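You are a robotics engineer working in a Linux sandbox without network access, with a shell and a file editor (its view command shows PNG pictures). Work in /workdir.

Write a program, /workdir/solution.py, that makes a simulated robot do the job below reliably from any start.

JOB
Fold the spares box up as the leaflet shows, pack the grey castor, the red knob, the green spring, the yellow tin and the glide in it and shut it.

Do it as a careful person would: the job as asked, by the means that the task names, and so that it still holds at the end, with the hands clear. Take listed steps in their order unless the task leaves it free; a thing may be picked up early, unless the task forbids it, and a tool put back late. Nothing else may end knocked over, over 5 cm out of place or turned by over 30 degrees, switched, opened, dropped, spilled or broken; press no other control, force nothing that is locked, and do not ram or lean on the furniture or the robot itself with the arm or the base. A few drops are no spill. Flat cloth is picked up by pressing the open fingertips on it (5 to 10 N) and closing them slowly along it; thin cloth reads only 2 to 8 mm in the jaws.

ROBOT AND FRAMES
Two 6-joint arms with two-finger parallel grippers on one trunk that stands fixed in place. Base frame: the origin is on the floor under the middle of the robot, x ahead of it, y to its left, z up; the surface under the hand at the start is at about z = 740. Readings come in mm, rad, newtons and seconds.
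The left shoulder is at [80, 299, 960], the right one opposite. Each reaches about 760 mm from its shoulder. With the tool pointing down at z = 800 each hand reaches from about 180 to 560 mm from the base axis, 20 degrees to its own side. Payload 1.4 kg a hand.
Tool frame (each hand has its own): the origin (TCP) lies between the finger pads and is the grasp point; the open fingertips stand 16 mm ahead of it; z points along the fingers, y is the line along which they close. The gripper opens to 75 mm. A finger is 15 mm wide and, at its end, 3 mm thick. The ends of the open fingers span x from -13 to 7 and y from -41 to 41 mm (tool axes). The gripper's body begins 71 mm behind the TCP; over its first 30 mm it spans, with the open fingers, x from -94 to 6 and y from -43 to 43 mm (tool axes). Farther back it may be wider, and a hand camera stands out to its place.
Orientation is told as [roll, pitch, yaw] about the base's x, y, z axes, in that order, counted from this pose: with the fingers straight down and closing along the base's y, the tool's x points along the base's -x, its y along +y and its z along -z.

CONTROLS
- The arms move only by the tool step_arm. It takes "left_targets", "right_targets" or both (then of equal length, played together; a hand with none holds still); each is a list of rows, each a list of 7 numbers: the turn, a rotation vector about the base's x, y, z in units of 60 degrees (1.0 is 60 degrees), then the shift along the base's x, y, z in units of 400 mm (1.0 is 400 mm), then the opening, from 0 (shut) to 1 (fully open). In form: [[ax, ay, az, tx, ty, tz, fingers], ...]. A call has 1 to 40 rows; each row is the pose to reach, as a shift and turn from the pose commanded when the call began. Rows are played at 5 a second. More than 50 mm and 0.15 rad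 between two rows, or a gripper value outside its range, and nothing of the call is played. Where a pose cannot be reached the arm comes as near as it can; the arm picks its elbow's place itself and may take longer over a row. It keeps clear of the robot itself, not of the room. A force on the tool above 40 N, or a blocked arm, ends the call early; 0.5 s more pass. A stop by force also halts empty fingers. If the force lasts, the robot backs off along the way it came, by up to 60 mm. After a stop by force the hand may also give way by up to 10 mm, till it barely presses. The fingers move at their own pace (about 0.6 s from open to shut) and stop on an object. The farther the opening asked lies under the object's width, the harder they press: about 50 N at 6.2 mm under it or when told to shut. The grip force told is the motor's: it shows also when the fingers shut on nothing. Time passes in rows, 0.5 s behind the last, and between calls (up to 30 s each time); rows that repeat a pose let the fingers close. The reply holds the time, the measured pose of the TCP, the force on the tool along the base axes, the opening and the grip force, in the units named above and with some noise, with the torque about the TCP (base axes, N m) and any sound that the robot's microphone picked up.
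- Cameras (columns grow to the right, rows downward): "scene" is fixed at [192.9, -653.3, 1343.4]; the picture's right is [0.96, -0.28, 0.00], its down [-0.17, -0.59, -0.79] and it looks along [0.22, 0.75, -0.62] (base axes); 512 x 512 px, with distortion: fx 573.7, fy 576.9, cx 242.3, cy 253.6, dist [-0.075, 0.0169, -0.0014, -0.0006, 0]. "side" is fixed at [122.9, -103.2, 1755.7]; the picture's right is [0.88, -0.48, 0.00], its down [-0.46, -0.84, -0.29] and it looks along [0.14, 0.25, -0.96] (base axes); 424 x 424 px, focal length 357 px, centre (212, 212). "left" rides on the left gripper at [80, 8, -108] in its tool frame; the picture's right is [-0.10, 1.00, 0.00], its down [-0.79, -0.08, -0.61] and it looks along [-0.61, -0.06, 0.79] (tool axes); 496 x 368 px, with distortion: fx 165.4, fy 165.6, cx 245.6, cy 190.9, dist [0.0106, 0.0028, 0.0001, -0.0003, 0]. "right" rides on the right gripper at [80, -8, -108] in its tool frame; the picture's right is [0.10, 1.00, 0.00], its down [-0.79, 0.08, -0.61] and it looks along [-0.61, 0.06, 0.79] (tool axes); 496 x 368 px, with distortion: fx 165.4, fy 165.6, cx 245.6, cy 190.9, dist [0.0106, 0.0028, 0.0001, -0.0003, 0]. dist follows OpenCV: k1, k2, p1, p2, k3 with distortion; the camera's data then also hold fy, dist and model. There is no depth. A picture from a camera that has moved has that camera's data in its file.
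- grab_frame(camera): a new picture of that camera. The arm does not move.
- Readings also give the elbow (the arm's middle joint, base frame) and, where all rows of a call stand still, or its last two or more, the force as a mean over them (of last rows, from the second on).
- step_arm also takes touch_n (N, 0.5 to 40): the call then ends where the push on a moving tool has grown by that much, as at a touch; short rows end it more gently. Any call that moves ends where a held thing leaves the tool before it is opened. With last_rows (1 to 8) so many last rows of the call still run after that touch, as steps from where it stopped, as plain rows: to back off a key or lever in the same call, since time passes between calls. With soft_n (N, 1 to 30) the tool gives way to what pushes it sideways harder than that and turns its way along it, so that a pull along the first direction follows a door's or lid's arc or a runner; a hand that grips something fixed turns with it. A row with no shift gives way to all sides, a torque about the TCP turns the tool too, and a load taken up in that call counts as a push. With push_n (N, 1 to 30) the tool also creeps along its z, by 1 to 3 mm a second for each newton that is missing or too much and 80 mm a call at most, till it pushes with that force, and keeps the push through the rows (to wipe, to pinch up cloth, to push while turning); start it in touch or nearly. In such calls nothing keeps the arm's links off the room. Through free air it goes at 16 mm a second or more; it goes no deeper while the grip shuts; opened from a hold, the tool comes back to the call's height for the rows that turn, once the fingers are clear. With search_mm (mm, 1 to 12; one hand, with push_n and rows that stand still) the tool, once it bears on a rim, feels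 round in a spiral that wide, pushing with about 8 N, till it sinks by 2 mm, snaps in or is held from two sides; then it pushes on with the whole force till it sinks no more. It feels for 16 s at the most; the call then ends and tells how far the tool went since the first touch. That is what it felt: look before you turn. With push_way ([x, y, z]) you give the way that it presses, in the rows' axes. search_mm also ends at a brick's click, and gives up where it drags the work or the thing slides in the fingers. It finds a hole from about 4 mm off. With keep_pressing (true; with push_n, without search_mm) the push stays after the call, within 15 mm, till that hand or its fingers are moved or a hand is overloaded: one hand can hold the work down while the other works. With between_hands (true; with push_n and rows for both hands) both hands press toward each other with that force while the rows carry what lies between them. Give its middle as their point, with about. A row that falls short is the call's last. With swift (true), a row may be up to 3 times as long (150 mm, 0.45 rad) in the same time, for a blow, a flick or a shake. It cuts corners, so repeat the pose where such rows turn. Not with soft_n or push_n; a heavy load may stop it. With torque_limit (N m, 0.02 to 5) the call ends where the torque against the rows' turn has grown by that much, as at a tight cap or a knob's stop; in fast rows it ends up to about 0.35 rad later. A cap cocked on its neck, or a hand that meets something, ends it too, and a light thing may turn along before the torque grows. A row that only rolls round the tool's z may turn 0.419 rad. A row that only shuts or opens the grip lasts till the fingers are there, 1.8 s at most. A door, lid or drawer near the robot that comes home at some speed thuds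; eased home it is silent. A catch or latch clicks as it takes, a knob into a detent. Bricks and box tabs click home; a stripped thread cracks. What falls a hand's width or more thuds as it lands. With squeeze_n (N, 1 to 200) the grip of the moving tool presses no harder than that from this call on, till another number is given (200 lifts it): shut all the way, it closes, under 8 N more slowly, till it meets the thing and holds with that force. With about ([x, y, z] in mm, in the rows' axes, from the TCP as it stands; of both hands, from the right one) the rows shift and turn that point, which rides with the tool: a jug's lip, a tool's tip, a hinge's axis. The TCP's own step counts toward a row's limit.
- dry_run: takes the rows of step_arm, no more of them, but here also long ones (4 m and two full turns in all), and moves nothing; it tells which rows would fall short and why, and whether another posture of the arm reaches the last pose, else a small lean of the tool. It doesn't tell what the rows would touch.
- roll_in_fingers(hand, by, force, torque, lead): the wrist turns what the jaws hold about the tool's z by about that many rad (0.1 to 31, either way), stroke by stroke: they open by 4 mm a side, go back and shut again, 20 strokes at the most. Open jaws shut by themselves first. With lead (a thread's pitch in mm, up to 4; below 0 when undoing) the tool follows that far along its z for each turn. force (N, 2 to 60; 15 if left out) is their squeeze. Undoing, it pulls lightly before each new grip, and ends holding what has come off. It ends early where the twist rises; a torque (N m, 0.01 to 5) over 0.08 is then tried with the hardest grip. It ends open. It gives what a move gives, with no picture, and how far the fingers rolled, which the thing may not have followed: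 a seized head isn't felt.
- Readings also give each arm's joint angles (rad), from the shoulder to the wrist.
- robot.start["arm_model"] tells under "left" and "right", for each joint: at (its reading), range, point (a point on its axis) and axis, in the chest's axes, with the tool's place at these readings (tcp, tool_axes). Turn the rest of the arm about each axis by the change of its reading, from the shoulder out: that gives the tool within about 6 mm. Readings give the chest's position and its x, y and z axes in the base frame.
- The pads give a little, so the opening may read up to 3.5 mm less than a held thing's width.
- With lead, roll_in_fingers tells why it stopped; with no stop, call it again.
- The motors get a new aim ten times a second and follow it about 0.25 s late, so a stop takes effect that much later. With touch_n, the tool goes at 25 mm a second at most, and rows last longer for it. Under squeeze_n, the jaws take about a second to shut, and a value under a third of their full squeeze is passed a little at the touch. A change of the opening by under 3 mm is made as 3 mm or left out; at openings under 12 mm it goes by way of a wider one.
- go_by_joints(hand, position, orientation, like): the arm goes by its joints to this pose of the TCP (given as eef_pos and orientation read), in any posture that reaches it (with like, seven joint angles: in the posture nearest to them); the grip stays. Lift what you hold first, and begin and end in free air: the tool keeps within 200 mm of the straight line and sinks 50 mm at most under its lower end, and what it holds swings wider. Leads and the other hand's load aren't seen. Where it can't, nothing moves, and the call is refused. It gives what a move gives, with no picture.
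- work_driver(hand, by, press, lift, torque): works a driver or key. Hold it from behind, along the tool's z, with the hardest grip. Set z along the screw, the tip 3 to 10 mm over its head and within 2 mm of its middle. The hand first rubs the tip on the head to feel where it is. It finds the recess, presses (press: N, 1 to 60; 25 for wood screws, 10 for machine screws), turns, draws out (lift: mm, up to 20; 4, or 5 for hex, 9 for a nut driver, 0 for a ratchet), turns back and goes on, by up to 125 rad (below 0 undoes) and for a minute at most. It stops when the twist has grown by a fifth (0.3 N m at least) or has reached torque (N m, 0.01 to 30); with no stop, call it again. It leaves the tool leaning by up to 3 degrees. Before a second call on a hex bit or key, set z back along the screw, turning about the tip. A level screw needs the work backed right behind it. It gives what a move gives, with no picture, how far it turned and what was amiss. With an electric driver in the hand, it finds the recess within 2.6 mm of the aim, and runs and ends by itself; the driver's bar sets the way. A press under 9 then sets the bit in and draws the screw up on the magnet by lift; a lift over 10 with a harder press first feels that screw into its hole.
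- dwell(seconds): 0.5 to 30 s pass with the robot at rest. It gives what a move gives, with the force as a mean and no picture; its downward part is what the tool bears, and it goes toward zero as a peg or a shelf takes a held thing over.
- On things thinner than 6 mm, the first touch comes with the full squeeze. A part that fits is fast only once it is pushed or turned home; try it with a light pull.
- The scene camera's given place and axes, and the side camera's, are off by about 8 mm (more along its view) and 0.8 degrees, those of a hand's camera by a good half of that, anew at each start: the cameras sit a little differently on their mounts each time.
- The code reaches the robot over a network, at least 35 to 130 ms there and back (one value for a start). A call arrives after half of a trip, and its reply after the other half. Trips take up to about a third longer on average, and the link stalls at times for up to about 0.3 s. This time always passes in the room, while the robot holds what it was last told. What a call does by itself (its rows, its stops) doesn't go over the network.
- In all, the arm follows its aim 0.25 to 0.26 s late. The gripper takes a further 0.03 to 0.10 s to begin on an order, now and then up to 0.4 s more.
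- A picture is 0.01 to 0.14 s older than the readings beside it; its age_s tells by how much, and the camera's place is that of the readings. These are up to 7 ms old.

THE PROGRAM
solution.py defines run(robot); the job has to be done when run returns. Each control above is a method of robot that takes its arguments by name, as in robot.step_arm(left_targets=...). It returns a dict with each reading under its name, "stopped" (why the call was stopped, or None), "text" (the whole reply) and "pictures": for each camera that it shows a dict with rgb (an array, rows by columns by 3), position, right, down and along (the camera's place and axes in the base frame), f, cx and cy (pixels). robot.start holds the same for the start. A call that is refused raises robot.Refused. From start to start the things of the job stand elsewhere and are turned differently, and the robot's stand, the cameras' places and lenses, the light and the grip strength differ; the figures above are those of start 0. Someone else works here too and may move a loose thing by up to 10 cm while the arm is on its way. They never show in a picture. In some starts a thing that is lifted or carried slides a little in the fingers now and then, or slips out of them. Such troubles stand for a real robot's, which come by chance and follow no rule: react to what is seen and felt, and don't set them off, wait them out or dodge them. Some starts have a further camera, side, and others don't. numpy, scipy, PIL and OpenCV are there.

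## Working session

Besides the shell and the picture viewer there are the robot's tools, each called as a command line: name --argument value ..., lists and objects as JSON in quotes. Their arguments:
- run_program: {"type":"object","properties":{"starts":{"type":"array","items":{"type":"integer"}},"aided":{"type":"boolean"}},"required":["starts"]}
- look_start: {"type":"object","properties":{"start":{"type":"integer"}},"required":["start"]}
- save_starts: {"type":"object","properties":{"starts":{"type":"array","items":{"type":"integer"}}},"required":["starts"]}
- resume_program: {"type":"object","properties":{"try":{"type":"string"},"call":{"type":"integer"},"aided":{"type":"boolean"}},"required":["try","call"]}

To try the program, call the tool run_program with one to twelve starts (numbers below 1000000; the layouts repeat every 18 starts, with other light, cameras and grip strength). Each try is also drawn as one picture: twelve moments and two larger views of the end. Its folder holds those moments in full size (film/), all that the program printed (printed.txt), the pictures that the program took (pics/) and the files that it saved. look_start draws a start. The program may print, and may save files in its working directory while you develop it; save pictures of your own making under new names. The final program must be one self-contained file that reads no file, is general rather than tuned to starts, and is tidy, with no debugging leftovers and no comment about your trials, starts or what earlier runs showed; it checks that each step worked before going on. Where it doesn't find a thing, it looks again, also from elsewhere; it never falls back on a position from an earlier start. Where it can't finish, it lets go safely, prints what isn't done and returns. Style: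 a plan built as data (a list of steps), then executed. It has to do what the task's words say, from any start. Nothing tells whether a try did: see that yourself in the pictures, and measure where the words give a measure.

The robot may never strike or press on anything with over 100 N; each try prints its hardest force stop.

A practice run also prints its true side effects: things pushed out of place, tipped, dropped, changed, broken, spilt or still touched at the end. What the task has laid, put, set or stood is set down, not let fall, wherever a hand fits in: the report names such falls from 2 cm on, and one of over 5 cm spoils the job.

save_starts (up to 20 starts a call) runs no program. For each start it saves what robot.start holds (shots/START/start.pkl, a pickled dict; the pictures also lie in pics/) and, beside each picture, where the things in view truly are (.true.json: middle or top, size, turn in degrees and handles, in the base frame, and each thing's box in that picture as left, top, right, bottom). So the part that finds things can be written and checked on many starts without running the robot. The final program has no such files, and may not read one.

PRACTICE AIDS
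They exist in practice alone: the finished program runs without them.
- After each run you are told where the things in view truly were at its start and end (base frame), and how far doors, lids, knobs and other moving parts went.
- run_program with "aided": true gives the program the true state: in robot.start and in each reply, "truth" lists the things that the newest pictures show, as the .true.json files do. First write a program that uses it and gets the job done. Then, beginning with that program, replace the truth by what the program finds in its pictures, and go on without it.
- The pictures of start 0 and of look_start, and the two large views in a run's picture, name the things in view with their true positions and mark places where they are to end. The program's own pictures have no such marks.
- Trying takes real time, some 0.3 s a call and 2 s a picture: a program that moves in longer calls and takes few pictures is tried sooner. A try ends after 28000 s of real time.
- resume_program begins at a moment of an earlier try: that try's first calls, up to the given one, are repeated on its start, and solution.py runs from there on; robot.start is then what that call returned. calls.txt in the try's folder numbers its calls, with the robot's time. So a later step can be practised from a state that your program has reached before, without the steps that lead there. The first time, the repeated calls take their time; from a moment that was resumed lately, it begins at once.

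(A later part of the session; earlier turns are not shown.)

```bash
cd /workdir; cat src/h_job.py; cat src/f_fold.py
```

```text
from g_lid import *
# ---------------------------------------------------------------- the job


@contextlib.contextmanager
def despite(what):
    """Tell of a trouble in this block, and go on."""
    try:
        yield
    except Exception as trouble:
        print(f'{what}: {trouble}')


def guesses(angles):
    return [dict(zip(angles, row)) for row in grid(*angles.values())]


class Job(Lidder):
    """The steps of the plan. Each does the next thing that its goal still needs and says whether the goal is met."""

    doubts = in_the_way = ()
    surveyed = False
    squeezes = 0  # of the front wall, since it was last seen open

    def angle(self, name):
        return self.belief.folds()[name]

    def short_of(self, names, least):
        return sorted((name for name in names if self.angle(name) < least), key=lambda name: self.angle(name) < 7)

    def check(self):
        self.inspect(self.doubts)

    def find_things(self):
        self.survey()
        self.surveyed = True
        return True

    def stand_up(self, names, over, least):
        """Fold flaps so far over that they spring back to at least this angle."""
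        def strokes(job, name):
            cost = job.choose(job.cracking(name))[0] if job.angle(name) < 7 else 0
            job.belief.expect_folds({name: max(job.angle(name), 14)}, 1)
            if cost == np.inf:
                return cost
            return cost / 2 + job.choose(job.folding_over(name, over), job.holding_for(name))[0]

        if self.short_of(names, least):
            name = self.pick(self.short_of(names, least), strokes, 2.9)
            rest, ears = self.angle(name), [ear for ear in EARS if PANELS[ear].parent == name]
            angle = min(max(over, rest + 78), 172)
            self.doubts = [guesses({name: np.arange(0, 42 if rest < 7 else rest_after(angle) + 9, 5)}),
                           *[guesses({ear: range(-45, 1, 5)}) for ear in ears]]
            if rest < 7:
                self.crack(name)
            else:
                self.fold_over(name, angle)
            self.check()
        return not self.short_of(names, least)

    def loosen_front(self):
        """Tip the front's free edge off the table while there is room for that."""
        self.make_room(lambda job: job.choose(job.cracking('inner'))[0], 1.5)
        self.doubts = [[{'top': a, 'inner': a * 0.6} for a in range(0, 20, 2)]]
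        self.crack('inner')
        self.check()
        return self.angle('top') + self.angle('inner') / 2 > 4

    def ear_turn(self, name):
        """The cost of turning an ear in, in one go or two, and how far to turn it first."""
        rest, hold = self.angle(name), self.holding_anywhere()
        best = self.choose(self.turning_ear(name, 162), hold)[0] - 0.5, 162
        for first in (90, 130, 55) if best[0] > 2.4 and rest < 15 else ():
            cost = self.choose(self.turning_ear(name, first), hold)[0]
            if cost < best[0]:
                self.belief.x[Belief.FOLDS[CREASES.index(name)]] = rest_after(first)
                best = min(best, (max(cost, self.choose(self.turning_ear(name, 162), hold)[0]), first))
                self.belief.x[Belief.FOLDS[CREASES.index(name)]] = rest
        return best

    def turn_ears_in(self, names):
        if self.short_of(names, 80):
            name = self.pick(self.short_of(names, 80), lambda job, name: job.ear_turn(name)[0], 2.9)
            self.doubts = [guesses({name: range(-45, 94, 8)})]
            self.turn_ear(name, self.ear_turn(name)[1])
        return not self.short_of(names, 80)

    def build_front(self):
        self.make_room(lambda job: job.choose(job.rolling_front(), job.holding_base())[0], 2.4)
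        self.doubts = [[dict(zip(FRONT, (front, *bends))) for front in range(0, 60, 8)
                        for bends in ((8, 5), (22, 8), (36, 14), (46, 32), (68, 32), (55, 64))]
                       + [dict.fromkeys(FRONT, 90)]]
        if not self.rolled():
            self.clicks = self.squeezes = 0
        if self.clicks or self.roll_front():
            for along in (0, -50, 50):
                self.press_top(along, -71)
                if self.clicks:
                    break
        self.check()
        self.squeezes += 1
        if self.rolled() and self.squeezes > 3 and not self.clicks:
            print('The front wall stays rolled in, but its tabs were not heard to click.')
        return self.rolled() and (self.clicks > 0 or self.squeezes > 3)

    def lid_work(self):
        """The cost of the hardest stroke that is still to be made with the lid."""
        costs = []
        if self.angle('back') + self.angle('lid') < 14:
            costs.append(self.choose(self.lifting_lid(), self.tray_hold())[0])
            self.belief.expect_folds({'back': 20}, 1)
        if self.angle('back') < 35 and sum(costs) < np.inf:
            costs.append(self.choose(self.swinging_lid(22, 28), self.tray_hold())[0])
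            self.belief.expect_folds({'back': 44, 'lid': 6}, 1)
        if sum(costs) < np.inf:
            costs.append(self.choose(self.lid_swing(), self.wall_hold())[0])
        return max(costs)

    def stand_back(self):
        if not self.turn_ears_in(self.in_the_way):
            return False
        self.make_room(Job.lid_work, 3)
        before, self.doubts = self.angle('back'), [guesses({'back': range(0, 70, 5), 'lid': range(0, 43, 7)})]
        if before + self.angle('lid') < 14:
            self.lift_lid()
        elif before < 35:
            self.raise_back()
        self.check()
        if self.angle('back') < min(before + 8, 35):  # an ear that has swung out blocks the wall
            self.in_the_way = BACK_EARS
            self.belief.expect_folds(dict.fromkeys(BACK_EARS, 78), 1)
        return self.angle('back') > 35

    def put_in(self, name):
        if not self.handled and not self.under_lid(name):
            self.pack(name)
        if self.handled:
            self.find_again()
        if self.under_lid(name):
            self.packed[name] = self.belief.box()
        return name in self.packed

    def close_up(self):
        self.doubts = [guesses({'back': range(0, 91, 10), 'lid': range(0, 61, 10), 'flap': (25, 55)})
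                       + guesses({'back': [90], 'lid': (72, 79, 86), 'flap': [95]}) + [SHUT_BOX]]
        if self.angle('back') + self.angle('lid') < 160:
            self.make_room(Job.lid_work, 3.5)
            self.shut_lid()
            self.check()
        if self.angle('back') + self.angle('lid') > 160:
            self.press_top(0, -45)
            self.check()
        return self.angle('back') + self.angle('lid') > 174

    def let_go(self):
        """Set down what is carried, take the hands off the work and draw them back."""
        for arm in self.arms:
            arm.rows = []
        for arm in self.arms:
            if arm.load and arm.width > 4:
                with despite('putting back'):
                    self.travel(arm, shift(0, 0, 60) @ arm.load.pose).go(arm.load.pose, step=8).wait(2)
                    self.play()
            arm.load, arm.bulk = None, 0.0
            arm.go(arm.pose()).wait(3, min(arm.width + 20, OPEN) if arm.width > 1 else 0)
        with despite('opening the hands'):
            self.play(squeeze_n=UNLIMITED)
        for arm in 2 * sorted(self.arms, key=lambda arm: -arm.plan[2, 3]):
            with despite('backing off'):
                self.back_off(arm)
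        for arm in 2 * sorted(self.arms, key=lambda arm: arm.side * arm.plan[1, 3]):
            with despite('drawing back'):
                self.park(arm)

    def back_off(self, arm):
        """A short move, upwards if it can, that gains most room from the work and the other arm."""
        ways = grid((-30, 0, 30), (-30, 0, 30), (0, 20, 45))
        q = arm.joints(rigid(p=ways * np.linspace(0.25, 1, 4)[:, None, None]) @ arm.plan)
        room = np.array([self.clearances(arm, each, arm.width) for each in q])
        cost = np.exp(-np.clip(room, -4, 3)).sum((0, 2)) + np.linalg.norm(ways - 20 * UP, axis=1) / 200
        arm.go(rigid(p=ways[cost.argmin()]) @ arm.plan, step=10)
        self.play()

    def recover(self):
        """After a trouble: hands off, and a fresh look at the box and the spares."""
        for arm in self.arms:
            if gap(arm.plan, arm.home)[0] > 25:
                arm.mishaps.append(arm.q)
        self.let_go()
        if self.surveyed:
            self.belief.loosen(6)
            self.check()
        if self.handled:
            self.find_again()

    def find_again(self):
        """Look for the spare that was last handled or missed; the walls may hide one that was let go in the box."""
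        spare, lenses = self.spares[self.handled], self.views(self.FIRST_VIEWS)
        if not self.fit(lenses):
            self.check()
        before, boxed = spare.pose, self.in_box(self.handled)
        if self.seek([self.handled], lenses) and not boxed:
            raise Trouble(f'the {self.handled} is not found')
        if boxed and gap(before, spare.pose)[0] < 20:
            spare.pose = before
        self.handled = None


@dataclass
class Step:
    what: str
    action: callable
    arguments: tuple = ()
    tries: int = 5


PLAN = [Step('find the blank and the spares', Job.find_things),
        Step('fold the side walls up', Job.stand_up, (SIDES, 152, 84), 12),
        Step('lift the edge of the front', Job.loosen_front),
        Step('turn the four ears in', Job.turn_ears_in, (EARS,), 14),
        Step('raise the front and roll the inner wall in till its tabs click', Job.build_front, tries=9),
        Step('fold the wings up', Job.stand_up, (WINGS, 168, 87), 12),
        Step('fold the flap up', Job.stand_up, (('flap',), 108, 48), 7),
        Step('raise the back wall', Job.stand_back, tries=10),
        Step('pack the grey castor', Job.put_in, ('grey castor',), 7),
        Step('pack the red knob', Job.put_in, ('red knob',), 7),
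        Step('pack the green spring', Job.put_in, ('green spring',), 7),
        Step('pack the yellow tin', Job.put_in, ('yellow tin',), 7),
        Step('pack the glide', Job.put_in, ('glide',), 7),
        Step('shut the lid', Job.close_up)]


def perform(job, step):
    """Work at a step until its goal is met; says whether it was."""
    for _ in range(step.tries):
        try:
            if step.action(job, *step.arguments):
                return True
        except Exception as trouble:
            print(f'{step.what}: {trouble}')
            with despite('looking again'):
                job.recover()
    return False


def run(robot):
    job = Job(robot)
    for number, step in enumerate(PLAN):
        if not perform(job, step):
            print('Not done: ' + '; '.join(step.what for step in PLAN[number:]))
            break
    job.let_go()
from e_move import *
# ---------------------------------------------------------------- folding

FLAT = panel_frames({})
AT_FRONT = (*FRONT, *FRONT_EARS, 'left tab', 'right tab', 'base')
OVERLAP = 12  # by which the fingertips reach past the edge of a panel that they push


def free_edge(name):
    """The middle of a panel's free edge, along its crease, and the offsets from it at which to work."""
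    corners = apply(inverse(crease_frame(name)), vec(*PANELS[name].corners.T, 0))
    ends = corners[corners[:, 0] > PANELS[name].width - 0.5, 1]
    return ends.mean(), np.linspace(-1, 1, 5) * (np.ptp(ends) / 2 - 12)


def outward(angle):
    """Direction of a panel that is folded by this angle, and the normal of its outer face."""
    c, s = np.cos(rad(angle)), np.sin(rad(angle))
    return vec(c, 0, s), vec(s, 0, -c)


def overhang(R):
    """By how many degrees the fingers lean over an edge that they push towards -x."""
    return np.degrees(np.arctan((stands_out(R, [-1, 0, 0], 25) - stands_out(R, [-1, 0, 0], 5)) / 21))


class Folder(Mover):
    """The strokes that fold the card."""

    def hinge(self, name):
        return self.belief.box() @ FLAT[name] @ crease_frame(name)

    def cracking(self, name):
        """One open finger pins the card beside a crease; the other grips the flap's edge and tips it up."""
        width, (middle, spots) = PANELS[name].width, free_edge(name)
        span, lying = OPEN - 5, self.lying()

        def moves(arm, options):
            along, flip, lean, most = options.T
            F = self.hinge(name)

            def move(tilt, opening, height=0, down=0, inward=0, lift=0, **more):
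                at = vec(np.where(lean * flip < 0, 5, -7) * (lean != 0), -flip * opening / 2, TIP[2])
                R = spin(1, -rad(tilt)) @ spin(0, rad(lean)) @ hand(-90 * flip)
                return Move(F @ place(R, vec(width - span, along, HALF + height), at), opening,
                            times(F[:3, :3], vec(-inward, 0, -down)), F[:3, 1] * -lift * opening, at,
                            touches=lying, **more)

            press = arm.firmest(move(0, OPEN).pose, move(0, OPEN).at)
            cost = abs(along - middle) / 100 + abs(lean) / 20 + (19 - press) / 3 + (47 - most) / 25
            tips = [move(most * u, span, 0, press - k, 4 + 4 * k, 4 * k, grip=22)
                    for u, k in zip(np.linspace(0.06, 1, 10), np.minimum(1, np.arange(1, 11) / 4))]
            return [move(-3, OPEN, 50, cost=cost), move(-3, OPEN, 14, step=12), move(-3, OPEN, 0, step=3),
                    move(-3, OPEN, 0, 8, lift=-3), move(-3, OPEN, 0, press, lift=-3),
                    move(-3, span, 0, press, 4, -3, grip=22, pause=5), *tips,
                    move(most, OPEN, 0, press - 4), move(0, OPEN), move(0, OPEN, 60)]

        if name == 'inner':
            return Stroke(grid(range(-24, 25, 12), (-1, 1), range(-24, 25, 8), [47]), moves)
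        return Stroke(grid(middle + spots, (-1, 1), range(-24, 25, 8), (27, 37, 47)), moves)

    def crack(self, name):
        arm, moves, _ = self.begin(self.cracking(name))
        for retry in range(3):
            outwards = rigid(p=2.5 * retry * self.hinge(name)[:3, 0])
            *land, press, grip = [replace(move, pose=outwards @ move.pose, torque=move.torque * (1 + 2 * retry))
                                  for move in moves[1:6]]
            self.follow(arm, land)
            self.play()
            self.note('touch', arm)
            relief = np.clip(arm.force[2] - 12, 0, 7) * UP  # a stiff posture presses harder than it is asked to
            self.follow(arm, [replace(move, force=move.force + relief) for move in (press, grip)])
            self.play(squeeze_n=12)
            self.note('gripped', arm)
            if arm.width > 53 or retry == 2:
                break
            self.follow(arm, [replace(press, force=press.force + relief, pause=2), land[1]])
        self.follow(arm, [*[replace(move, force=move.force + relief) for move in moves[6:-2]], moves[-2]])
        self.play()
        self.follow(arm, moves[-1:])
        self.play(squeeze_n=UNLIMITED)
        self.end(None)

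    def pushing(self, root, name, folds, R, along, yields, overlap, share=0.85):
        """The shut fingers bear on a panel's edge or outer face while the crease `yields` gives way."""
< truncated lines 338-350 >
... slope - 22, 0, 62)
        force = -need * (across + np.tan(rad(slant))[..., None] * radial)
        return Move(F @ place(R, tip), 0, times(F[:3, :3], force), folds=folds, touches=(name,), step=12)

    def folding_over(self, name, angle):
        """A raised flap is pushed over until it nearly lies on its neighbour, so that it springs back upright."""
        middle, spots = free_edge(name)

        def moves(arm, options):
            along, R = options.T[0], hand(*options.T[1:])
            rest, away = max(self.belief.folds()[name], 6), self.hinge(name)[:3, 0]
            path = [self.pushing(name, name, {name: a}, R, along, name, OVERLAP) for a in np.linspace(rest, angle, 9)]
            cost = (abs(along - middle) / 150 + (np.maximum(overhang(R) + 12, 0) / 16) ** 2
                    + np.hypot(*options.T[2:]) / 80)
            return [clear(path[0], 9 * away + 65 * UP, cost=cost), clear(path[0], 9 * away + 8 * UP, step=20),
                    clear(path[0], 9 * away, step=4), *path]

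        options = grid(middle + spots, range(-90, 91, 30), (-24, -12, 0, 12), (-20, 0, 20))
        return Stroke(options[overhang(hand(*options.T[1:])) < 24], moves)

    def drive(self, arm, holder, path, angles, lead=15):
        """Push along a path of moves no faster than the card follows; returns the angle that was reached."""
        tips, forces = np.array([apply(move.pose, move.at) for move in path]), np.array([move.force for move in path])
        sizes = np.linalg.norm(forces, axis=1)
        reached, goal, share, stuck, pull = angles[0], 0, 1.0, 0, np.zeros(3)
        self.follow(arm, [replace(path[0], force=forces[0] / 2, step=3, pause=1)], holder)
        for tried in range(int(np.ptp(angles) / 8) + 6):
            self.play()
            here = apply(arm.pose(), arm.at)
            now = np.argmin(np.linalg.norm(tips - here, axis=1) + 99 * (abs(angles - reached) > 60))
            gained, reached, stray = angles[now] - reached, angles[now], here - tips[now]
            self.note(f'   {reached:.0f} s{share:.1f} {np.round(apply(inverse(self.belief.box()), tips[now]))}', arm)
            stuck = (stuck + 1) * (gained < 2 and tried > 0)
            if reached > angles[-1] - 2 or stuck > 3:
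                break
            if tried:
                more = np.interp(gained / lead, [0.1, 0.6, 1, 1.5, 2.5], [0.3, 0, 0, -0.3, -0.55])
                share = np.clip(share + more, 0.4, 2.2)
            if 60 < reached < 100 and gained > lead / 2:
                share = min(share, 0.8)
            if reached > 80:
                pull = capped(pull - 0.5 * arm.force_for(stray), 3.5)
            else:
                pull = min(share - 1, 1) * 2.5 * UP * (share > 1)
            goal, soon = max(goal, np.argmin(abs(angles - reached - lead))), min(now + 4, len(path) - 1)
            ahead = tips[goal] + stray * np.interp(reached, [65, 90], [0.8, 0]) - here
            force, soft = share * sizes[goal] / sizes[soon] * forces[soon] + pull, arm.softness(arm.plan, arm.at)
            scale = min(1, 26 / np.linalg.norm(force + np.linalg.solve(soft, ahead)),
                        90 / np.linalg.norm(ahead + soft @ force))
            pose = place(path[goal].pose[:3, :3], here + scale * ahead, arm.at)
            self.follow(arm, [replace(path[goal], pose=pose, force=scale * force, step=8)], holder)
        self.play()
        self.note('*driven', arm)
        return reached

    def holding_for(self, name):
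        """Where to hold the card while this flap is folded over."""
        def beside(work):
            return apply(crease_frame(name), [-90, work[0], 0])[:2]

        if name.endswith('side'):
            return self.holding(np.array([-55, -25, 5]) * PANELS[name].way[0], (-62, -30, 0, 30, 62), beside)
        if name == 'flap':
            return self.holding((-60, -30, 0, 30, 60), (160, 175, 190), beside)
        return self.holding(np.array([-60, -30, 0]) * PANELS[name].way[0], (142, 170, 200, 230, 260), beside)

    def slip_under(self, arm, move, away):
        """Feel for the table beside a flap's edge and skim over it to this move; returns how much higher that is."""
        self.follow(arm, [replace(clear(move, 7 * away), force=-3 * UP, step=4, pause=1)])
        self.play()
        self.note('landed', arm)
        skim = (1.5 - arm.lag()[2]) * UP
        self.follow(arm, [clear(move, 7 * away + skim), replace(clear(move, skim), force=-3.5 * away, step=3, pause=1)])
        self.play()
        self.note('#skimmed', arm)
        return max(skim[2], 0)

    def fold_over(self, name, angle):
        arm, moves, holder = self.begin(self.folding_over(name, angle), self.holding_for(name))
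        local, away = inverse(self.hinge(name)) @ moves[0].pose, self.hinge(name)[:3, 0]
        rest = max(self.belief.folds()[name], 6)

        def at(a, overlap=OVERLAP + 4 * (rest > 40), share=1.0):
            share *= np.interp(a, [50, 100, 130, 145], [1, 0.55, 0.55, 1 if name in SIDES else 0.55])
            return self.pushing(name, name, {name: a}, local[:3, :3], apply(local, TIP)[1], name, overlap, share)

        self.follow(arm, moves[:3], holder)
        if rest < 30:
            low, width = max(rest - 6, 6), PANELS[name].width
            overlap = width * np.sin(rad(low)) + 1
            angles = np.arange(low + np.degrees(self.slip_under(arm, at(low, overlap), away) / width), 70, 1.0)
            reached = self.drive(arm, holder, [at(a, overlap) for a in angles], angles)
            rest = max(rest, rest_after(reached))
            self.follow(arm, [at((rest + reached) / 2, overlap, 0.3), clear(at(rest, overlap), 7 * away),
                              clear(at(rest), 7 * away, step=4)], holder)
        angles = np.arange(rest, angle + 1, 1.0)
        reached = self.drive(arm, holder, [at(a) for a in angles], angles)
        back = np.linspace(reached, rest_after(reached) - 8, 4)[1:]
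        easing = [at(a, share=u) for a, u in zip(back, (0.4, 0.15, 0))]
        self.follow(arm, [*easing, clear(at(back[-1]), 8 * away + 45 * UP)], holder)
        self.play()
        self.end(holder)
        self.belief.expect_folds({name: rest_after(reached + 2)}, 6)

    def turning_ear(self, name, angle):
        """The ear is pinched from above and rolled round its upright crease, nearly on to the side wall."""
        s, t = PANELS[PANELS[name].parent].way[0], PANELS[name].way[1]

        def moves(arm, options):
            depth, flip, tilt, lean = options.T
            box, rest, back = self.belief.box(), self.belief.folds()[name], rest_after(angle)

            def move(a, opening=3, height=0, load=0.0, **more):
                yaw = rad(90 * t + s * t * a)
                point = vec(96.6 * s + 41 * np.cos(yaw), 73.3 * t + 41 * np.sin(yaw), WALL - depth + height)
                force = load / 2 / 41 * s * t * vec(-np.sin(yaw), np.cos(yaw), 0)
                return Move(box @ place(spin(2, yaw) @ hand(flip, tilt, lean), point), opening, box[:3, :3] @ force,
                            load / 2 * s * t * UP, folds={name: a}, touches=(name,), grip=3 * (opening == 3), **more)

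            cost = (20 - depth) / 30 + abs(tilt) / 100 + abs(lean) / 20
            return [move(rest, 40, 50, cost=cost), move(rest, 36, step=12), move(rest, pause=4),
                    *[move(a, load=crease_moment(name, a, rest)) for a in np.linspace(rest, angle, 9)[1:]],
                    move(angle, load=crease_moment(name, angle, rest), pause=6),
                    move((angle + back) / 2, load=60), move(back), move(back, 22, pause=2), move(back, 22, 50)]

        return Stroke(grid((14, 20), (0, 180), (-24, -12, 0, 12), (-9, 0, 9)), moves)

    def holding_anywhere(self):
        return self.holding((-50, 0, 50), (-165, -105, -40, 0, 40, 105, 165), lambda work: (0, 0))

    def turn_ear(self, name, angle):
        arm, moves, holder = self.begin(self.turning_ear(name, angle), self.holding_anywhere())
        for part in (moves[:3], moves[3:-4]):
            self.follow(arm, part)
            self.play()
            self.note('ear', arm)
            if arm.width < 1.0:
                raise Trouble(f'the {name} is not in the fingers')
        behind = np.degrees(rotvec(arm.plan[:3, :3] @ arm.pose()[:3, :3].T)[2]) * np.sign(moves[-5].torque[2])
        self.follow(arm, moves[-4:])
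        self.play()
        self.end(holder, 7)
        self.belief.expect_folds({name: rest_after(angle - 2 - max(behind, 0))}, 3)

    def straddle(self, options, inner, opening, height, down=0, outside=3, **more):
        """One finger outside the standing front wall and the other on the inner wall, which is folded this far."""
        along, flip, lean = options.T
        R = spin(0, rad(lean)) @ hand(90 * flip)
        pose = self.hinge('front') @ place(R, vec(outside - opening / 2, along, height + stands_out(R, -UP, 4)))
        return Move(pose, opening, -down * UP, folds=dict(zip(FRONT, (90, 90, inner))), touches=AT_FRONT, step=12,
                    **more)

    def rolling_front(self):
        """One finger raises the front and rolls the inner wall over; then both squeeze the double wall at its foot."""
        span = 52

        def moves(arm, options):
            along, flip, lean = options.T
            away, R = self.hinge('front')[:3, 0], spin(0, rad(lean)) @ hand(90 * flip)
            front, top, inner = rest = [max(self.belief.folds()[name], 0) for name in FRONT]
            straddle, cost = functools.partial(self.straddle, options), abs(along) / 100 + abs(lean) / 25

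            def lift(angles, yields='front', overlap=16, share=0.85):
                move = self.pushing('front', 'inner', dict(zip(FRONT, angles)), R, along, yields, overlap, share)
                return replace(move, pose=rigid(p=away * span / 2) @ move.pose, opening=span, touches=AT_FRONT,
                               at=vec(0, flip * span / 2, TIP[2]), step=16)

            def unhook(angle):
                move = self.pushing('front', 'front', {'front': angle}, R, along, 'front', 14)
                return replace(move, pose=rigid(p=-away * OPEN / 2) @ move.pose, opening=OPEN, touches=AT_FRONT,
                               at=vec(0, -flip * OPEN / 2, TIP[2]))

            squeeze = [straddle(70, 28, 8), straddle(80, 19, 10), straddle(90, 10, 14, grip=10, pause=4),
                       straddle(90, 26, 8, pause=2), straddle(90, 26, 85)]
            if self.rolled():
                return [straddle(90, 40, 100, outside=12, cost=cost), straddle(90, 40, 30, outside=12), *squeeze]
            roll = [straddle(25, span, 38, 7, outside=10, pause=1), straddle(35, 44, 27, 6), straddle(50, 39, 17, 7),
                    straddle(60, 37, 5, 8, pause=1), *squeeze]
            if front > 35 and inner > 48:  # the inner wall lies hooked over the ears
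                return [clear(unhook(front), 12 * away + 70 * UP, cost=cost), clear(unhook(front), 12 * away),
                        *map(unhook, np.linspace(front, 90, 4)), straddle(25, OPEN, 42), *roll]
            first = lift(rest)
            path = [clear(first, 12 * away + 70 * UP, cost=cost), clear(first, 12 * away + 8 * UP, step=20),
                    clear(first, 12 * away, step=4), replace(first, step=4)]
            if front < 15:
                front, low = 22, lift((22, top, inner), overlap=8)
                path += [*[lift((a, top + 7, inner + 6), overlap=8) for a in (8, 18, 30, 42, 54)],
                         lift((36, top + 3, inner + 3), overlap=8, share=0.3), clear(low, 5 * away),
                         clear(lift((22, top, inner)), 5 * away, step=4)]
            return [*path, *[lift((a, top + 7, inner + 6)) for a in np.linspace(front + 8, 90, 6)],
                    *[lift((90, a, max(15, inner)), 'top') for a in (30, 45, 60) if a > top + 7],
                    straddle(0, span, 62, 4, outside=10, pause=1), *roll]

        return Stroke(grid((-20, 0, 20), (-1, 1), range(-24, 25, 8)), moves)

    def rolled(self):
        folds = self.belief.folds()
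        return folds['front'] > 75 and folds['top'] + folds['inner'] > 150

    def holding_base(self):
        """A hold on the base that stays well clear of the back ears, which a touch would leave standing out."""
        return self.holding((-50, -25, 0, 25, 50), (35, 55), lambda work: (0, 0), folds=dict.fromkeys(BACK_EARS, 108))

    def sink(self, arm, holder, above, move):
        """Go down to a pose against the spring of the card, in line; if stuck, try again from above and harder."""
        pull = np.zeros(3)
        for harder in (0, 4, 8):
            pull = capped(pull + 0.6 * arm.force_for(arm.lag() * [1, 1, 0]) * [1, 1, 0], 6)
            self.follow(arm, [replace(above, force=above.force + pull),
                              replace(move, force=move.force + pull - harder * UP)], holder)
            self.play()
            self.note('*sunk', arm)
            if arm.lag()[2] > -8:
                return
        raise Trouble('the fingers do not get down beside the front wall')

    def roll_front(self):
        rolled = self.rolled()
        arm, moves, holder = self.begin(self.rolling_front(), self.holding_base())
        self.follow(arm, moves[:2 if rolled else -9], holder)
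        self.play()
        self.note('*over', arm)
        if not rolled:
            self.sink(arm, holder, *moves[-10:-8])
            self.follow(arm, moves[-8:-6], holder)
            self.play()
            self.sink(arm, holder, *moves[-7:-5])
        self.follow(arm, moves[-5:-3], holder)
        for height in (0, 3, 3, 7):
            if caught := self.squeeze_front(arm, replace(moves[-3], pose=shift(0, 0, height) @ moves[-3].pose)):
                break
            self.follow(arm, [replace(moves[-4], pause=2), clear(moves[-4], 14 * UP, pause=2)])
        self.follow(arm, moves[-2:-1], holder)
        self.play()
        self.follow(arm, moves[-1:], holder)
        self.play(squeeze_n=UNLIMITED)
        self.end(holder)
        self.belief.expect_folds(dict.fromkeys(FRONT, 90), 2)
        return caught

    def squeeze_front(self, arm, move):
        """Squeeze the double wall, pull it down and ease off; it widens if its tabs have found their slots."""
        self.follow(arm, [move])
        self.play(squeeze_n=UNLIMITED)
        self.note('*rolled', arm)
        tight = arm.width
        arm.go(shift(0, 0, -8) @ arm.plan, -11 * UP)
        for squeeze in (12, 7, 4, 2):
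            arm.wait(2)
            self.play(squeeze_n=squeeze)
        self.note('*eased', arm)
        return self.clicks > 0 or 0.35 < arm.width - tight < 3

    def press_top(self, x, y):
        """Press on the box from above at this place."""
        arm, moves, _ = self.begin(self.holding([x], [y], None, on_wall=True))
        self.follow(arm, moves)
        arm.wait(3)
        self.play()
        self.note('*pressed', arm)
        arm.rise(40)
        self.play()
        self.end(None)
```

```bash
cd /workdir; cat src/d_plan.py; cat tmp/offall.py; cat tmp/synth.py; cat tmp/g3.py; ls runs | tail -14; ls runs/082_start6006; cat runs/082_start6006/printed.txt
```

```text
from c_sight import *
# ---------------------------------------------------------------- choosing and making moves

SHELF = np.array([[1, 0, 0, 170], [0, 1, 0, 436], [0, -1, 0, 436], [0, 0, 1, 853], [0, 0, -1, -790.0]])
SHOULDER = 62  # radius of an arm's foot on the shelf
UNLIMITED = 200
SHORT_ROW = re.compile(r'(left|right) hand out of reach[^:]*: row (\d+)(?:.*?short by ([\d.]+) mm and ([\d.]+) rad)?')


@dataclass
class Move:
    """A waypoint of a stroke. Pose, push and point hold one entry for each option of the stroke."""
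    pose: np.ndarray
    opening: float = 0.0
    force: np.ndarray = (0.0, 0.0, 0.0)
    torque: np.ndarray = (0.0, 0.0, 0.0)
    at: np.ndarray = (0.0, 0.0, 16.0)
    folds: dict = field(default_factory=dict)   # creases that the stroke has bent by then
    touches: tuple = ()                         # panels or spares that the pads may touch
    box: np.ndarray = None                      # where the stroke has dragged the box by then
    grip: float = 0.0                           # how far under `opening` the jaws are asked to go
    step: float = 30.0
    pause: int = 0
    cost: np.ndarray = 0.0                      # how little each option is liked

    def push(self):
        return np.concatenate(np.broadcast_arrays(self.force, self.torque), -1).astype(float)


@dataclass
class Stroke:
    """The ways to do one thing: rows of options, and an arm's moves for such rows."""
    options: np.ndarray
    moves: callable
    mismatch: callable = None  # of a hold: how badly each row suits the working hand's option


def penalty(margin):
    return np.where(margin > 0, np.exp(-np.maximum(margin, 0)), np.inf)


def arm_gap(one, many):
    """Least distance of one arm's beads from each set of the other's."""
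    one, many = (np.float32(points - [350, 0, 850]) for points in (one, many))
    square = (many * many).sum(-1)[..., None] + (one * one).sum(-1) - 2 * many @ one.T
    return (np.sqrt(np.maximum(square, 0)) - np.float32(RADII[:, None] + RADII)).min((1, 2))


class Hands:
    """Both arms, what is known of the table, and moves that keep clear of it."""

    def __init__(self, robot):
        self.robot, self.belief = robot, Belief()
        self.arms = [Arm(name, robot.start, self.belief.x[Belief.ARM[name]]) for name in ('left', 'right')]
        self.gains = {arm: white_balance(robot.start['pictures'][arm.name]) for arm in self.arms}
        self.spares, self.obstacles, self.clicks = {}, [], 0
        self.packed = {}  # for each packed spare, where the box stood when it went in
        self.sights = {arm: Lens(robot.start['pictures'][arm.name], 1, arm) for arm in self.arms}
        for arm, lens in self.sights.items():
            lens.pose = arm.plan @ MOUNT[arm.name]
            lens.hide(self.shapes(arm, arm.q, 0)[0], RADII, SHELF)
            self.belief.see_fingertips(lens)

    def other(self, arm):
        return self.arms[arm is self.arms[0]]

    def call(self, control, **arguments):
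        return getattr(self.robot, control)(**arguments)

    def play(self, **options):
        """Play the queued rows of both arms together, and go on past harmless hitches."""
        hitches = 0
        while any(arm.rows for arm in self.arms):
            trouble, harm = self.play_some(options)
            hitches += harm
            if hitches >= 1:
                for arm in self.arms:
                    arm.restart()
                raise Trouble(f'a move was cut short: {trouble}')

    def play_some(self, options):
        """One call of step_arm; returns what cut it short, if anything did, and how bad that is, from 0 to 1."""
        busy = [arm for arm in self.arms if arm.rows]
        for arm in busy:
            arm.rows[:1] = [(T, arm.rows[0][1]) for T in rows_to(arm.aim, arm.rows[0][0])]
        count = max(len(arm.rows) for arm in busy)
        targets = {arm.name + '_targets': arm.wait(count - len(arm.rows)).targets() for arm in busy}
        try:
            reply = self.call('step_arm', **targets, **options)
        except self.robot.Refused as refusal:
            return refusal, 1
        self.clicks += reply['text'].count('click')
        stop, shorts = reply['stopped'] or '', SHORT_ROW.findall(reply['text'])
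        last = min(count, 40, *map(int, re.findall(r'in row (\d+)', stop)), *[int(short[1]) for short in shorts])
        shorts = {name: (float(mm or 30), float(angle or 0.1)) for name, _, mm, angle in shorts}
        for arm in self.arms:
            arm.read(reply)
            if stop:
                arm.aim, arm.rows = arm.told, arm.wait(1).rows[last - 1 if arm in busy else 0:]
            elif arm in busy:
                arm.played(last, shorts.get(arm.name, (0, 0)))
            if stop or arm.name in shorts:
                arm.settled = 0
        if stop:
            return stop, 0.25 if 'left the tool' in stop and not any(arm.load for arm in self.arms) else 1
        return 'out of reach', sum(0.05 + mm / 100 + angle for mm, angle in shorts.values())

    def level(self):
        """Let the arm with fewer queued rows wait for the other."""
        for arm in self.arms:
            arm.wait(max(len(self.other(arm).rows) - len(arm.rows), 0))

    def picture(self, arm):
        reply = self.call('grab_frame', camera=arm.name)
        self.clicks += reply['text'].count('click')
        lens = Lens(reply['pictures'][arm.name], self.gains[arm], arm)
        arm.told = lens.pose @ inverse(MOUNT[arm.name])
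        arm.settle()
        lens.bent = arm.bent_joints()
        if arm.width > OPEN - 1:
            self.belief.see_fingertips(lens)
        lens.pose = self.belief.camera(lens, self.belief.x)
        bodies = [self.shapes(each, each.joints(each.pose()), each.width)[0] for each in self.arms]
        lens.hide(np.vstack(bodies), np.tile(RADII, 2), SHELF)
        return lens

    def adopt(self, lenses, share, belief, poses, least=0.45):
        """Take over a fit if it found enough of the card's outline; says whether it did."""
        if share >= least:
            self.belief = belief
            for lens, pose in zip(lenses, poses):
                lens.pose = pose
            for arm in self.arms:
                arm.calibration = belief.x[Belief.ARM[arm.name]]
        return share >= least

    def fit(self, lenses):
        return self.adopt(lenses, *self.belief.fitted(lenses))

    def look(self, arm):
        """Correct the belief by a picture; only an outline that is nowhere near it is a trouble."""
        lens = self.picture(arm)
        fit = self.belief.fitted([lens])
        if not self.adopt([lens], *fit) and fit[0] < 0.3:
            raise Trouble('the box is not where it was')
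        return lens

    def shapes(self, arm, q, opening, push=np.zeros(6), at=TIP):
        """Beads of the arm as it stands, beads as its controller sees it, and the room left to its joints.

        A posture in which something has gone wrong counts as tight, so that the next try takes another.
        """
        aim, foot = arm.aim_joints(q, push, at), arm.foot(arm.calibration)
        driven = joints_of(arm.side, foot @ chain(arm.side, aim + arm.calibration[:6])[2])
        room = [joint_room(aim), joint_room(driven),
                *[0.01 + 0.4 * np.linalg.norm(q - bad, axis=-1) for bad in arm.mishaps]]
        return apply(foot, arm_beads(arm.side, q, opening)), arm_beads(arm.side, aim, opening), np.min(room, 0)

    def margins(self, shapes, folds={}, touches=(), box=None, bulk=0.0):
        """Clearances, each in units of what is comfortable; `bulk` is how far a load stands out from the fingertips."""
        real, aimed, room = shapes
        tips, pads = np.zeros((2, len(RADII)), np.float32)
        tips[TIP_BEADS] = pads[PAD_BEADS] = 999
        radii = RADII + bulk * (tips > 0)
        card, things = np.full((2,) + real.shape[:-1], 999, np.float32)
        local = np.float32(apply(inverse(self.belief.box() if box is None else box), real))
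        for name, frame in panel_frames(self.belief.folds() | folds).items():
            card = np.minimum(card, card_distance(local, name, frame) + pads * (name in touches))
        for name, spare in self.spares.items():
            if spare.pose is not None:
                points = apply(self.packed[name], local) if name in self.packed else real
                things = np.minimum(things, spare.distance(points) + pads * (name in touches))
        for planes in self.obstacles:
            things = np.minimum(things, (solid_distance(real, planes) - RADII - 6) / 2 + RADII)
        body = np.minimum(solid_distance(real, SHELF), solid_distance(aimed, SHELF))
        shoulders = np.hypot(aimed[..., 0] - 66, abs(aimed[..., 1]) - 300) - SHOULDER
        body[..., :HAND] = np.minimum(body, shoulders)[..., :HAND]
        clearances = [(card - 1, 5), (things - 1, 5), (real[..., 2] - TABLE + tips * (bulk == 0), 3), (body - 2, 5)]
        return np.stack([room / 0.06] + [(d - radii).min(-1) / unit for d, unit in clearances], -1)

    def rate(self, arm, moves):
        """The options of a stroke that can be made: their numbers, their costs and their beads at each move."""
        count = max(len(move.pose) for move in moves)
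        joints = [np.broadcast_to(arm.joints(move.pose), (count, 6)) for move in moves]
        keep = np.flatnonzero(joint_room(np.array(joints)).min(0) > -0.05)
        cost, shapes = np.zeros((len(keep), 5)), []
        for move, q in zip(moves, joints):
            if not len(keep):
                break
            push, at = np.broadcast_to(move.push(), (count, 6)), np.broadcast_to(move.at, (count, 3))
            shape = self.shapes(arm, q[keep], move.opening, push[keep], at[keep])
            cost = np.maximum(cost, penalty(self.margins(shape, move.folds, move.touches, move.box)))
            good = np.isfinite(cost).all(1)
            keep, cost, shapes = keep[good], cost[good], [s[:, good] for s in shapes + [np.array(shape[:2])]]
        return keep, cost.sum(1) + np.broadcast_to(sum(move.cost for move in moves), count)[keep], np.array(shapes)

    def present(self, arm):
        return self.shapes(arm, arm.q, arm.width, arm.push, arm.at)

    def choose(self, stroke, hold=None, arms=None):
        """The least cost of a stroke, its arm and option, and the other arm's option for holding meanwhile."""
        best, choice = np.inf, None
        for arm in arms or self.arms:
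            moves = stroke.moves(arm, stroke.options)
            keep, cost, shapes = self.rate(arm, moves)
            if not len(keep):
                continue
            if hold is None:
                if arms and self.other(arm).push.any():
                    beside = self.present(self.other(arm))
                    apart = np.min([arm_gap(beside[k], shape[k]) for shape in shapes for k in (0, 1)], 0)
                    cost += penalty((apart - 5) / 8)
                if cost.min() < best:
                    best, choice = cost.min(), (arm, stroke.options[keep[cost.argmin()]], None)
                continue
            holding = hold.moves(self.other(arm), hold.options)
            holding += [replace(holding[-1], folds=move.folds, cost=0) for move in moves if move.folds]
            held, held_cost, held_shapes = self.rate(self.other(arm), holding)
            for i in np.argsort(cost)[:200 * bool(len(held))]:
                total = cost[i] + held_cost + hold.mismatch(hold.options[held], stroke.options[keep[i]])
                crowding = np.zeros(len(held))
                for shape in shapes[::-1, :, i]:
                    for k in (0, 1):
                        j = np.flatnonzero(total + crowding < best)
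                        apart = arm_gap(shape[k], held_shapes[-1, k, j])
                        crowding[j] = np.maximum(crowding[j], penalty((apart - 5) / 8))
                j = np.argmin(total + crowding)
                if total[j] + crowding[j] < best:
                    best, choice = total[j] + crowding[j], (arm, stroke.options[keep[i]], hold.options[held[j]])
        return best, choice

    def clearances(self, arm, q, opening):
        """The margins of an arm in free air, and last its margin from the other arm."""
        other = self.other(arm)
        beside, shapes = self.present(other), self.shapes(arm, q, opening)
        apart = np.minimum(arm_gap(beside[0], shapes[0]), arm_gap(beside[1], shapes[1]))
        return np.c_[self.margins(shapes, bulk=arm.bulk), (apart - (5 if other.push.any() else 25)) / 8]

    def route(self, arm, goal, opening):
        """The legs, in joint angles, of a free way to a pose, or None; the opening changes after the first leg."""
        margins = functools.partial(self.clearances, arm)

        def toll(q, room):
            height = chain(arm.side, q)[2][:, 2, 3] - TABLE
            near, grazing = np.exp(-np.clip(room / 3, -2, None)), np.exp(-np.clip(room[:, 1:3] / 1.2, -1, None))
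            return 0.1 + near.sum(1) + 6 * grazing.sum(1) + height / 500 * (arm.load is not None)

        start, end = arm.joints(np.array([arm.plan, goal]))
        first, last = margins(start[None], arm.width)[0], margins(end[None], opening)[0]
        allowed = np.minimum(0, np.minimum(first, np.r_[last[:-1], 0]) - 0.3)
        spread = grid((230, 330, 450), np.array([0, 130, 260, 400]) * arm.side, (830, 900, 970))
        hops, ends = shift([0, 0, 0, -60], np.array([0, 0, 80, 0]) * arm.side, [45, 110, 30, 30]), (arm.plan, goal)
        vias = [[arm.home], *[place(T[:3, :3], spread) for T in ends], *[hops @ T for T in ends]]
        vias = np.vstack([(start + end) / 2, arm.joints(np.vstack(vias))])
        nodes = np.vstack([start, end, vias[(margins(vias, opening) >= allowed).all(1)]])
        rows = np.ceil(np.max(abs(nodes[:, None] - nodes) / [0.06, 0.07, 0.09, 0.11, 0.11, 0.13], -1) + 1e-6)
        tolls = toll(nodes, margins(nodes, opening))
        cost, legs = rows * np.minimum(tolls[:, None], tolls) + 0.2, {}
        cost[0, 1] = np.inf
        while True:
            before, way = dijkstra(cost, indices=0, return_predecessors=True)[1], [1]
            if before[1] < 0:
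                return None
            while way[0]:
                way.insert(0, before[way[0]])
            if all(leg in legs for leg in zip(way, way[1:])):
                return [legs[leg] for leg in zip(way, way[1:])]
            for i, j in zip(way, way[1:]):
                if (i, j) not in legs:
                    legs[i, j] = q = np.linspace(nodes[i], nodes[j], int(rows[i, j]) + 1)[1:]
                    room = margins(q, opening if i else arm.width)
                    cost[i, j] = toll(q, room).sum() + 0.2 if (room >= allowed).all() else np.inf

    def travel(self, arm, goal, opening=None, ask=True):
        """Queue a move through free air; the other arm makes way if it has to."""
        opening, other = arm.opening if opening is None else opening, self.other(arm)
        legs = self.route(arm, goal, opening)
        if legs is None and ask and not other.push.any():
            self.travel(other, other.home, ask=False)
            self.play()
            legs = self.route(arm, goal, opening)
        if legs is None:
            raise Trouble(f'no free way for the {arm.name} arm')
        arm.swing(legs[0])
        arm.opening = opening
        return arm.swing(np.vstack(legs[1:]))

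    def park(self, arm):
        if gap(arm.plan, arm.home)[0] > 25:
            self.travel(arm, arm.home)
            self.play()

    def follow(self, arm, moves, holder=None):
        """Queue a stroke; the hand that holds the work leans against its sideways push."""
        for move in moves:
            arm.go(move.pose, move.push(), max(move.opening - move.grip, 0), np.array(move.at), move.step)
            arm.wait(move.pause)
            if holder:
                holder.wait(max(0, len(arm.rows) - len(holder.rows) - 1))
                holder.go(holder.plan, np.r_[-0.45 * move.push()[:2], holder.push[2]])
import sys; sys.path.insert(0,'/workdir/dev')
from harness import *
W=pickle.load(open('/workdir/tmp/worlds.pkl','rb'))
class O(Dev):
    rows=0;echo='only'
    def play(s,**k):
        s.rows+=max(len(a.rows) for a in s.arms)+2.5;s.now=s.rows/5
        for a in s.arms:
            a.rows=[];a.aim=a.last_row;a.width=max(a.opening,2)+10*(a.opening==48);a.told=chain(a.side,a.q-a.calibration[:6]-a.yielding(a.q,a.push,a.at)[0])[2]
        s.clicks+=2
    def look(s,arm): s.rows+=5
    def picture(s,arm): return None
    def fit(s,l): return True
    def note(s,*a): pass
    def save(s): pass
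    def place_leaflet(s): pass
    def sight(s,*a): return 0
    def see_packed(s,*a): pass
    def check_load(s,*a): pass
    def inspect(s,g=()):
        n=len(s.view_box([name for guesses in g for name in guesses[0]]))
        if n<2: s.log('VIEWS',n)
    def sink(s,arm,holder,*m): s.follow(arm,m,holder);s.play()
    def roll_front(s): s.tiny=1;super().roll_front();s.tiny=0
    def crack_w(s): pass
    def recover(s): s.let_go()
    def drive(s,arm,holder,path,angles,lead=0): s.follow(arm,path[::12]+path[-1:],holder);s.play();return angles[-1]
    def crack(s,n): super().crack(n);s.belief.expect_folds({'top':8,'inner':5} if n=='inner' else {n:14},1)
    def fold_over(s,n,a):
        super().fold_over(n,a)
        if n.endswith('side'): s.belief.expect_folds({n:90,n[:-4]+'front ear':-22,n[:-4]+'back ear':-22},1)
        if n.endswith('wing'): s.belief.expect_folds({n:96},1)
    def shut_lid(s): super().shut_lid();s.belief.expect_folds({'back':88,'lid':93,'flap':85},1)
    def survey(s):
        w=s.world;s.spares=make_spares();s.belief.x[:3]=w['box'];s.obstacles=[moved(LEAFLET,w['leaflet'])]
        for n in s.spares: s.spares[n].pose=w['spares'][n]
        o=apply(s.belief.box(),edge_points(panel_frames({})));s.first_edge,s.middle=o[:,0].min(),o[:,1].mean()
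        s.log('views',len(s.views(s.FIRST_VIEWS)),len(s.views(s.CLOSE_VIEWS)),len(s.views(s.MORE_VIEWS)))
if __name__=='__main__':
    for i in sys.argv[1].split(','):
        J=O(Fake());J.world=W[int(i)];t=time.time();print('#####',i);J.work(last=int(sys.argv[2]) if len(sys.argv)>2 else 99);print('cpu',round(time.time()-t))
import sys; sys.path.insert(0,'/workdir/tmp')
from offall import *
def world(seed):
    r=np.random.default_rng(seed)
    while True:
        box=np.array([r.uniform(320,500),r.uniform(-170,60),rad(r.uniform(-28,28))])
        if r.random()<0.17: box=np.array([box[0]-50,box[1]+110,box[2]-np.pi])
        o=apply(flat_pose(*box),edge_points(panel_frames({})))
        if o[:,0].min()<95 or o[:,0].max()>655: continue
        gapw=r.choice([r.uniform(2,25),r.uniform(25,110)]);ly,la=o[:,1].mean()+r.uniform(-110,100),rad(r.normal(0,6))
        for lx in range(500,780,3):
            leaf=flat_pose(lx,ly,la)
            if solid_distance(o,moved(LEAFLET,leaf)).min()>gapw: break
        else: continue
        if o[:,0].min()>lx-330+40 and 0: continue
        sp=make_spares();first=max(o[:,0].min()+20,215);out={}
        for k,n in enumerate(sp):
            for _ in range(400):
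                x=first+r.uniform(0,50) if k==0 else r.uniform(first,min(first+420,690))
                y=o[:,1].min()-r.uniform(-150,170) if k<3 else o[:,1].max()+r.uniform(-30,200)
                sp[n].pose=flat_pose(x,y,r.uniform(-3.14,3.14));p=sp[n].pose[:3,3]
                loc=apply(inverse(flat_pose(*box)),p)
                d=min(card_distance(loc,m,f) for m,f in panel_frames({}).items())
                if 32<d<190 and sp[n].distance(o).min()>8 and abs(y)<470 and np.hypot(x-60,abs(y)-300)<640 and solid_distance(p[None]+[0,0,10],moved(LEAFLET,leaf)).min()>50 and all(np.linalg.norm(p-q[:3,3])>78 for q in out.values()): out[n]=sp[n].pose;break
        if len(out)==5: return dict(box=box,leaflet=leaf,spares=out)
class S(O):
    def stays_shut(s,arm): return True
    def find_again(s): s.handled=None
if __name__=='__main__':
    for i in range(*map(int,sys.argv[1].split(':'))):
        J=S(Fake());J.world=w=world(i);t=time.time()
        print('#####',i,I(w['box']*[1,1,57.3]),I(w['leaflet'][:2,3]),*[I(p[:2,3]) for p in w['spares'].values()],flush=True)
        J.work(stop=range(14));print('cpu',i,round(time.time()-t),flush=True)
import sys;sys.path.insert(0,'/workdir/tmp')
from pic import *
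from g2 import load
np.set_printoptions(precision=3,suppress=True,linewidth=200)
L={0:(341,47,-12),1:(343,-37,25),2:(325,-40,-9),3:(379,-30,-9),4:(380,-38,2),5:(323,-19,-24),6:(499,-163,-2),7:(409,-158,-7),8:(444,-48,-14),9:(378,-168,4),10:(323,-126,-28),11:(344,61,-9),12:(434,-121,-15),13:(447,-7,-8),14:(268,21,-162),15:(410,18,-3),16:(466,-51,-11),17:(384,-124,17)}
class Replay(Dev):
    echo='only';quiet=True
    def call(s,control,**k): return {'pictures':{k['camera']:picture(s.run,s.queue.pop(0))}}
    def adopt(s,lenses,share,*a,**k): s.shares.append(round(share,2));return Job.adopt(s,lenses,share,*a,**k)
    def views(s,views):
        out=[]
        for k in range(len(views)):
            ps=[picture(s.run,c) for c in s.queue[:2]]
            for p in ps:
                arm=[a for a in s.arms if a.name==p['cam']][0];arm.told=Lens(p,1,arm).pose@inverse(MOUNT[arm.name]);arm.width=75
            for p in ps: out.append(s.picture([a for a in s.arms if a.name==p['cam']][0]))
        return out
def replay(run):
    d=glob.glob(f'/workdir/runs/{run}*')[0]
    F=Fake();F.start['pictures']={n:load(d+f'/pics/000_{n}.json') for n in ('left','right')}
    J=Replay(F);J.run=run;J.shares=[];J.queue=[int(l.split()[0]) for l in open(d+'/calls.txt') if 'grab_frame' in l][:40];return J
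if __name__=='__main__':
  for d in sorted(glob.glob('/workdir/runs/068_*'))+[f'/workdir/runs/067_start{n}' for n in (37,38,42,43,45,49,52)]:
    run=d.split('/')[-1];n=int(d.split('start')[1])%18
    J=replay(run);J.seek=lambda *a:0
    J.survey();x=J.belief.x
    print(n,np.round(x[:2]-L[n][:2]),J.shares,*[I(np.r_[a.calibration[:6]*1000,a.calibration[12:15]]) for a in J.arms],flush=True)
081_start160
081_start161
082_start1004
082_start146
082_start148
082_start151
082_start153
082_start155
082_start159
082_start2004
082_start3011
082_start4014
082_start5014
082_start6006
calls.txt
film
film.png
pics
printed.txt
solution.py
turn the four ears in: no room for the hands
turn the four ears in: no room for the hands
turn the four ears in: no room for the hands
turn the four ears in: no room for the hands
turn the four ears in: no room for the hands
turn the four ears in: no room for the hands
turn the four ears in: no room for the hands
turn the four ears in: no room for the hands
turn the four ears in: no room for the hands
Not done: turn the four ears in; raise the front and roll the inner wall in till its tabs click; fold the wings up; fold the flap up; raise the back wall; pack the grey castor; pack the red knob; pack the green spring; pack the yellow tin; pack the glide; shut the lid
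```

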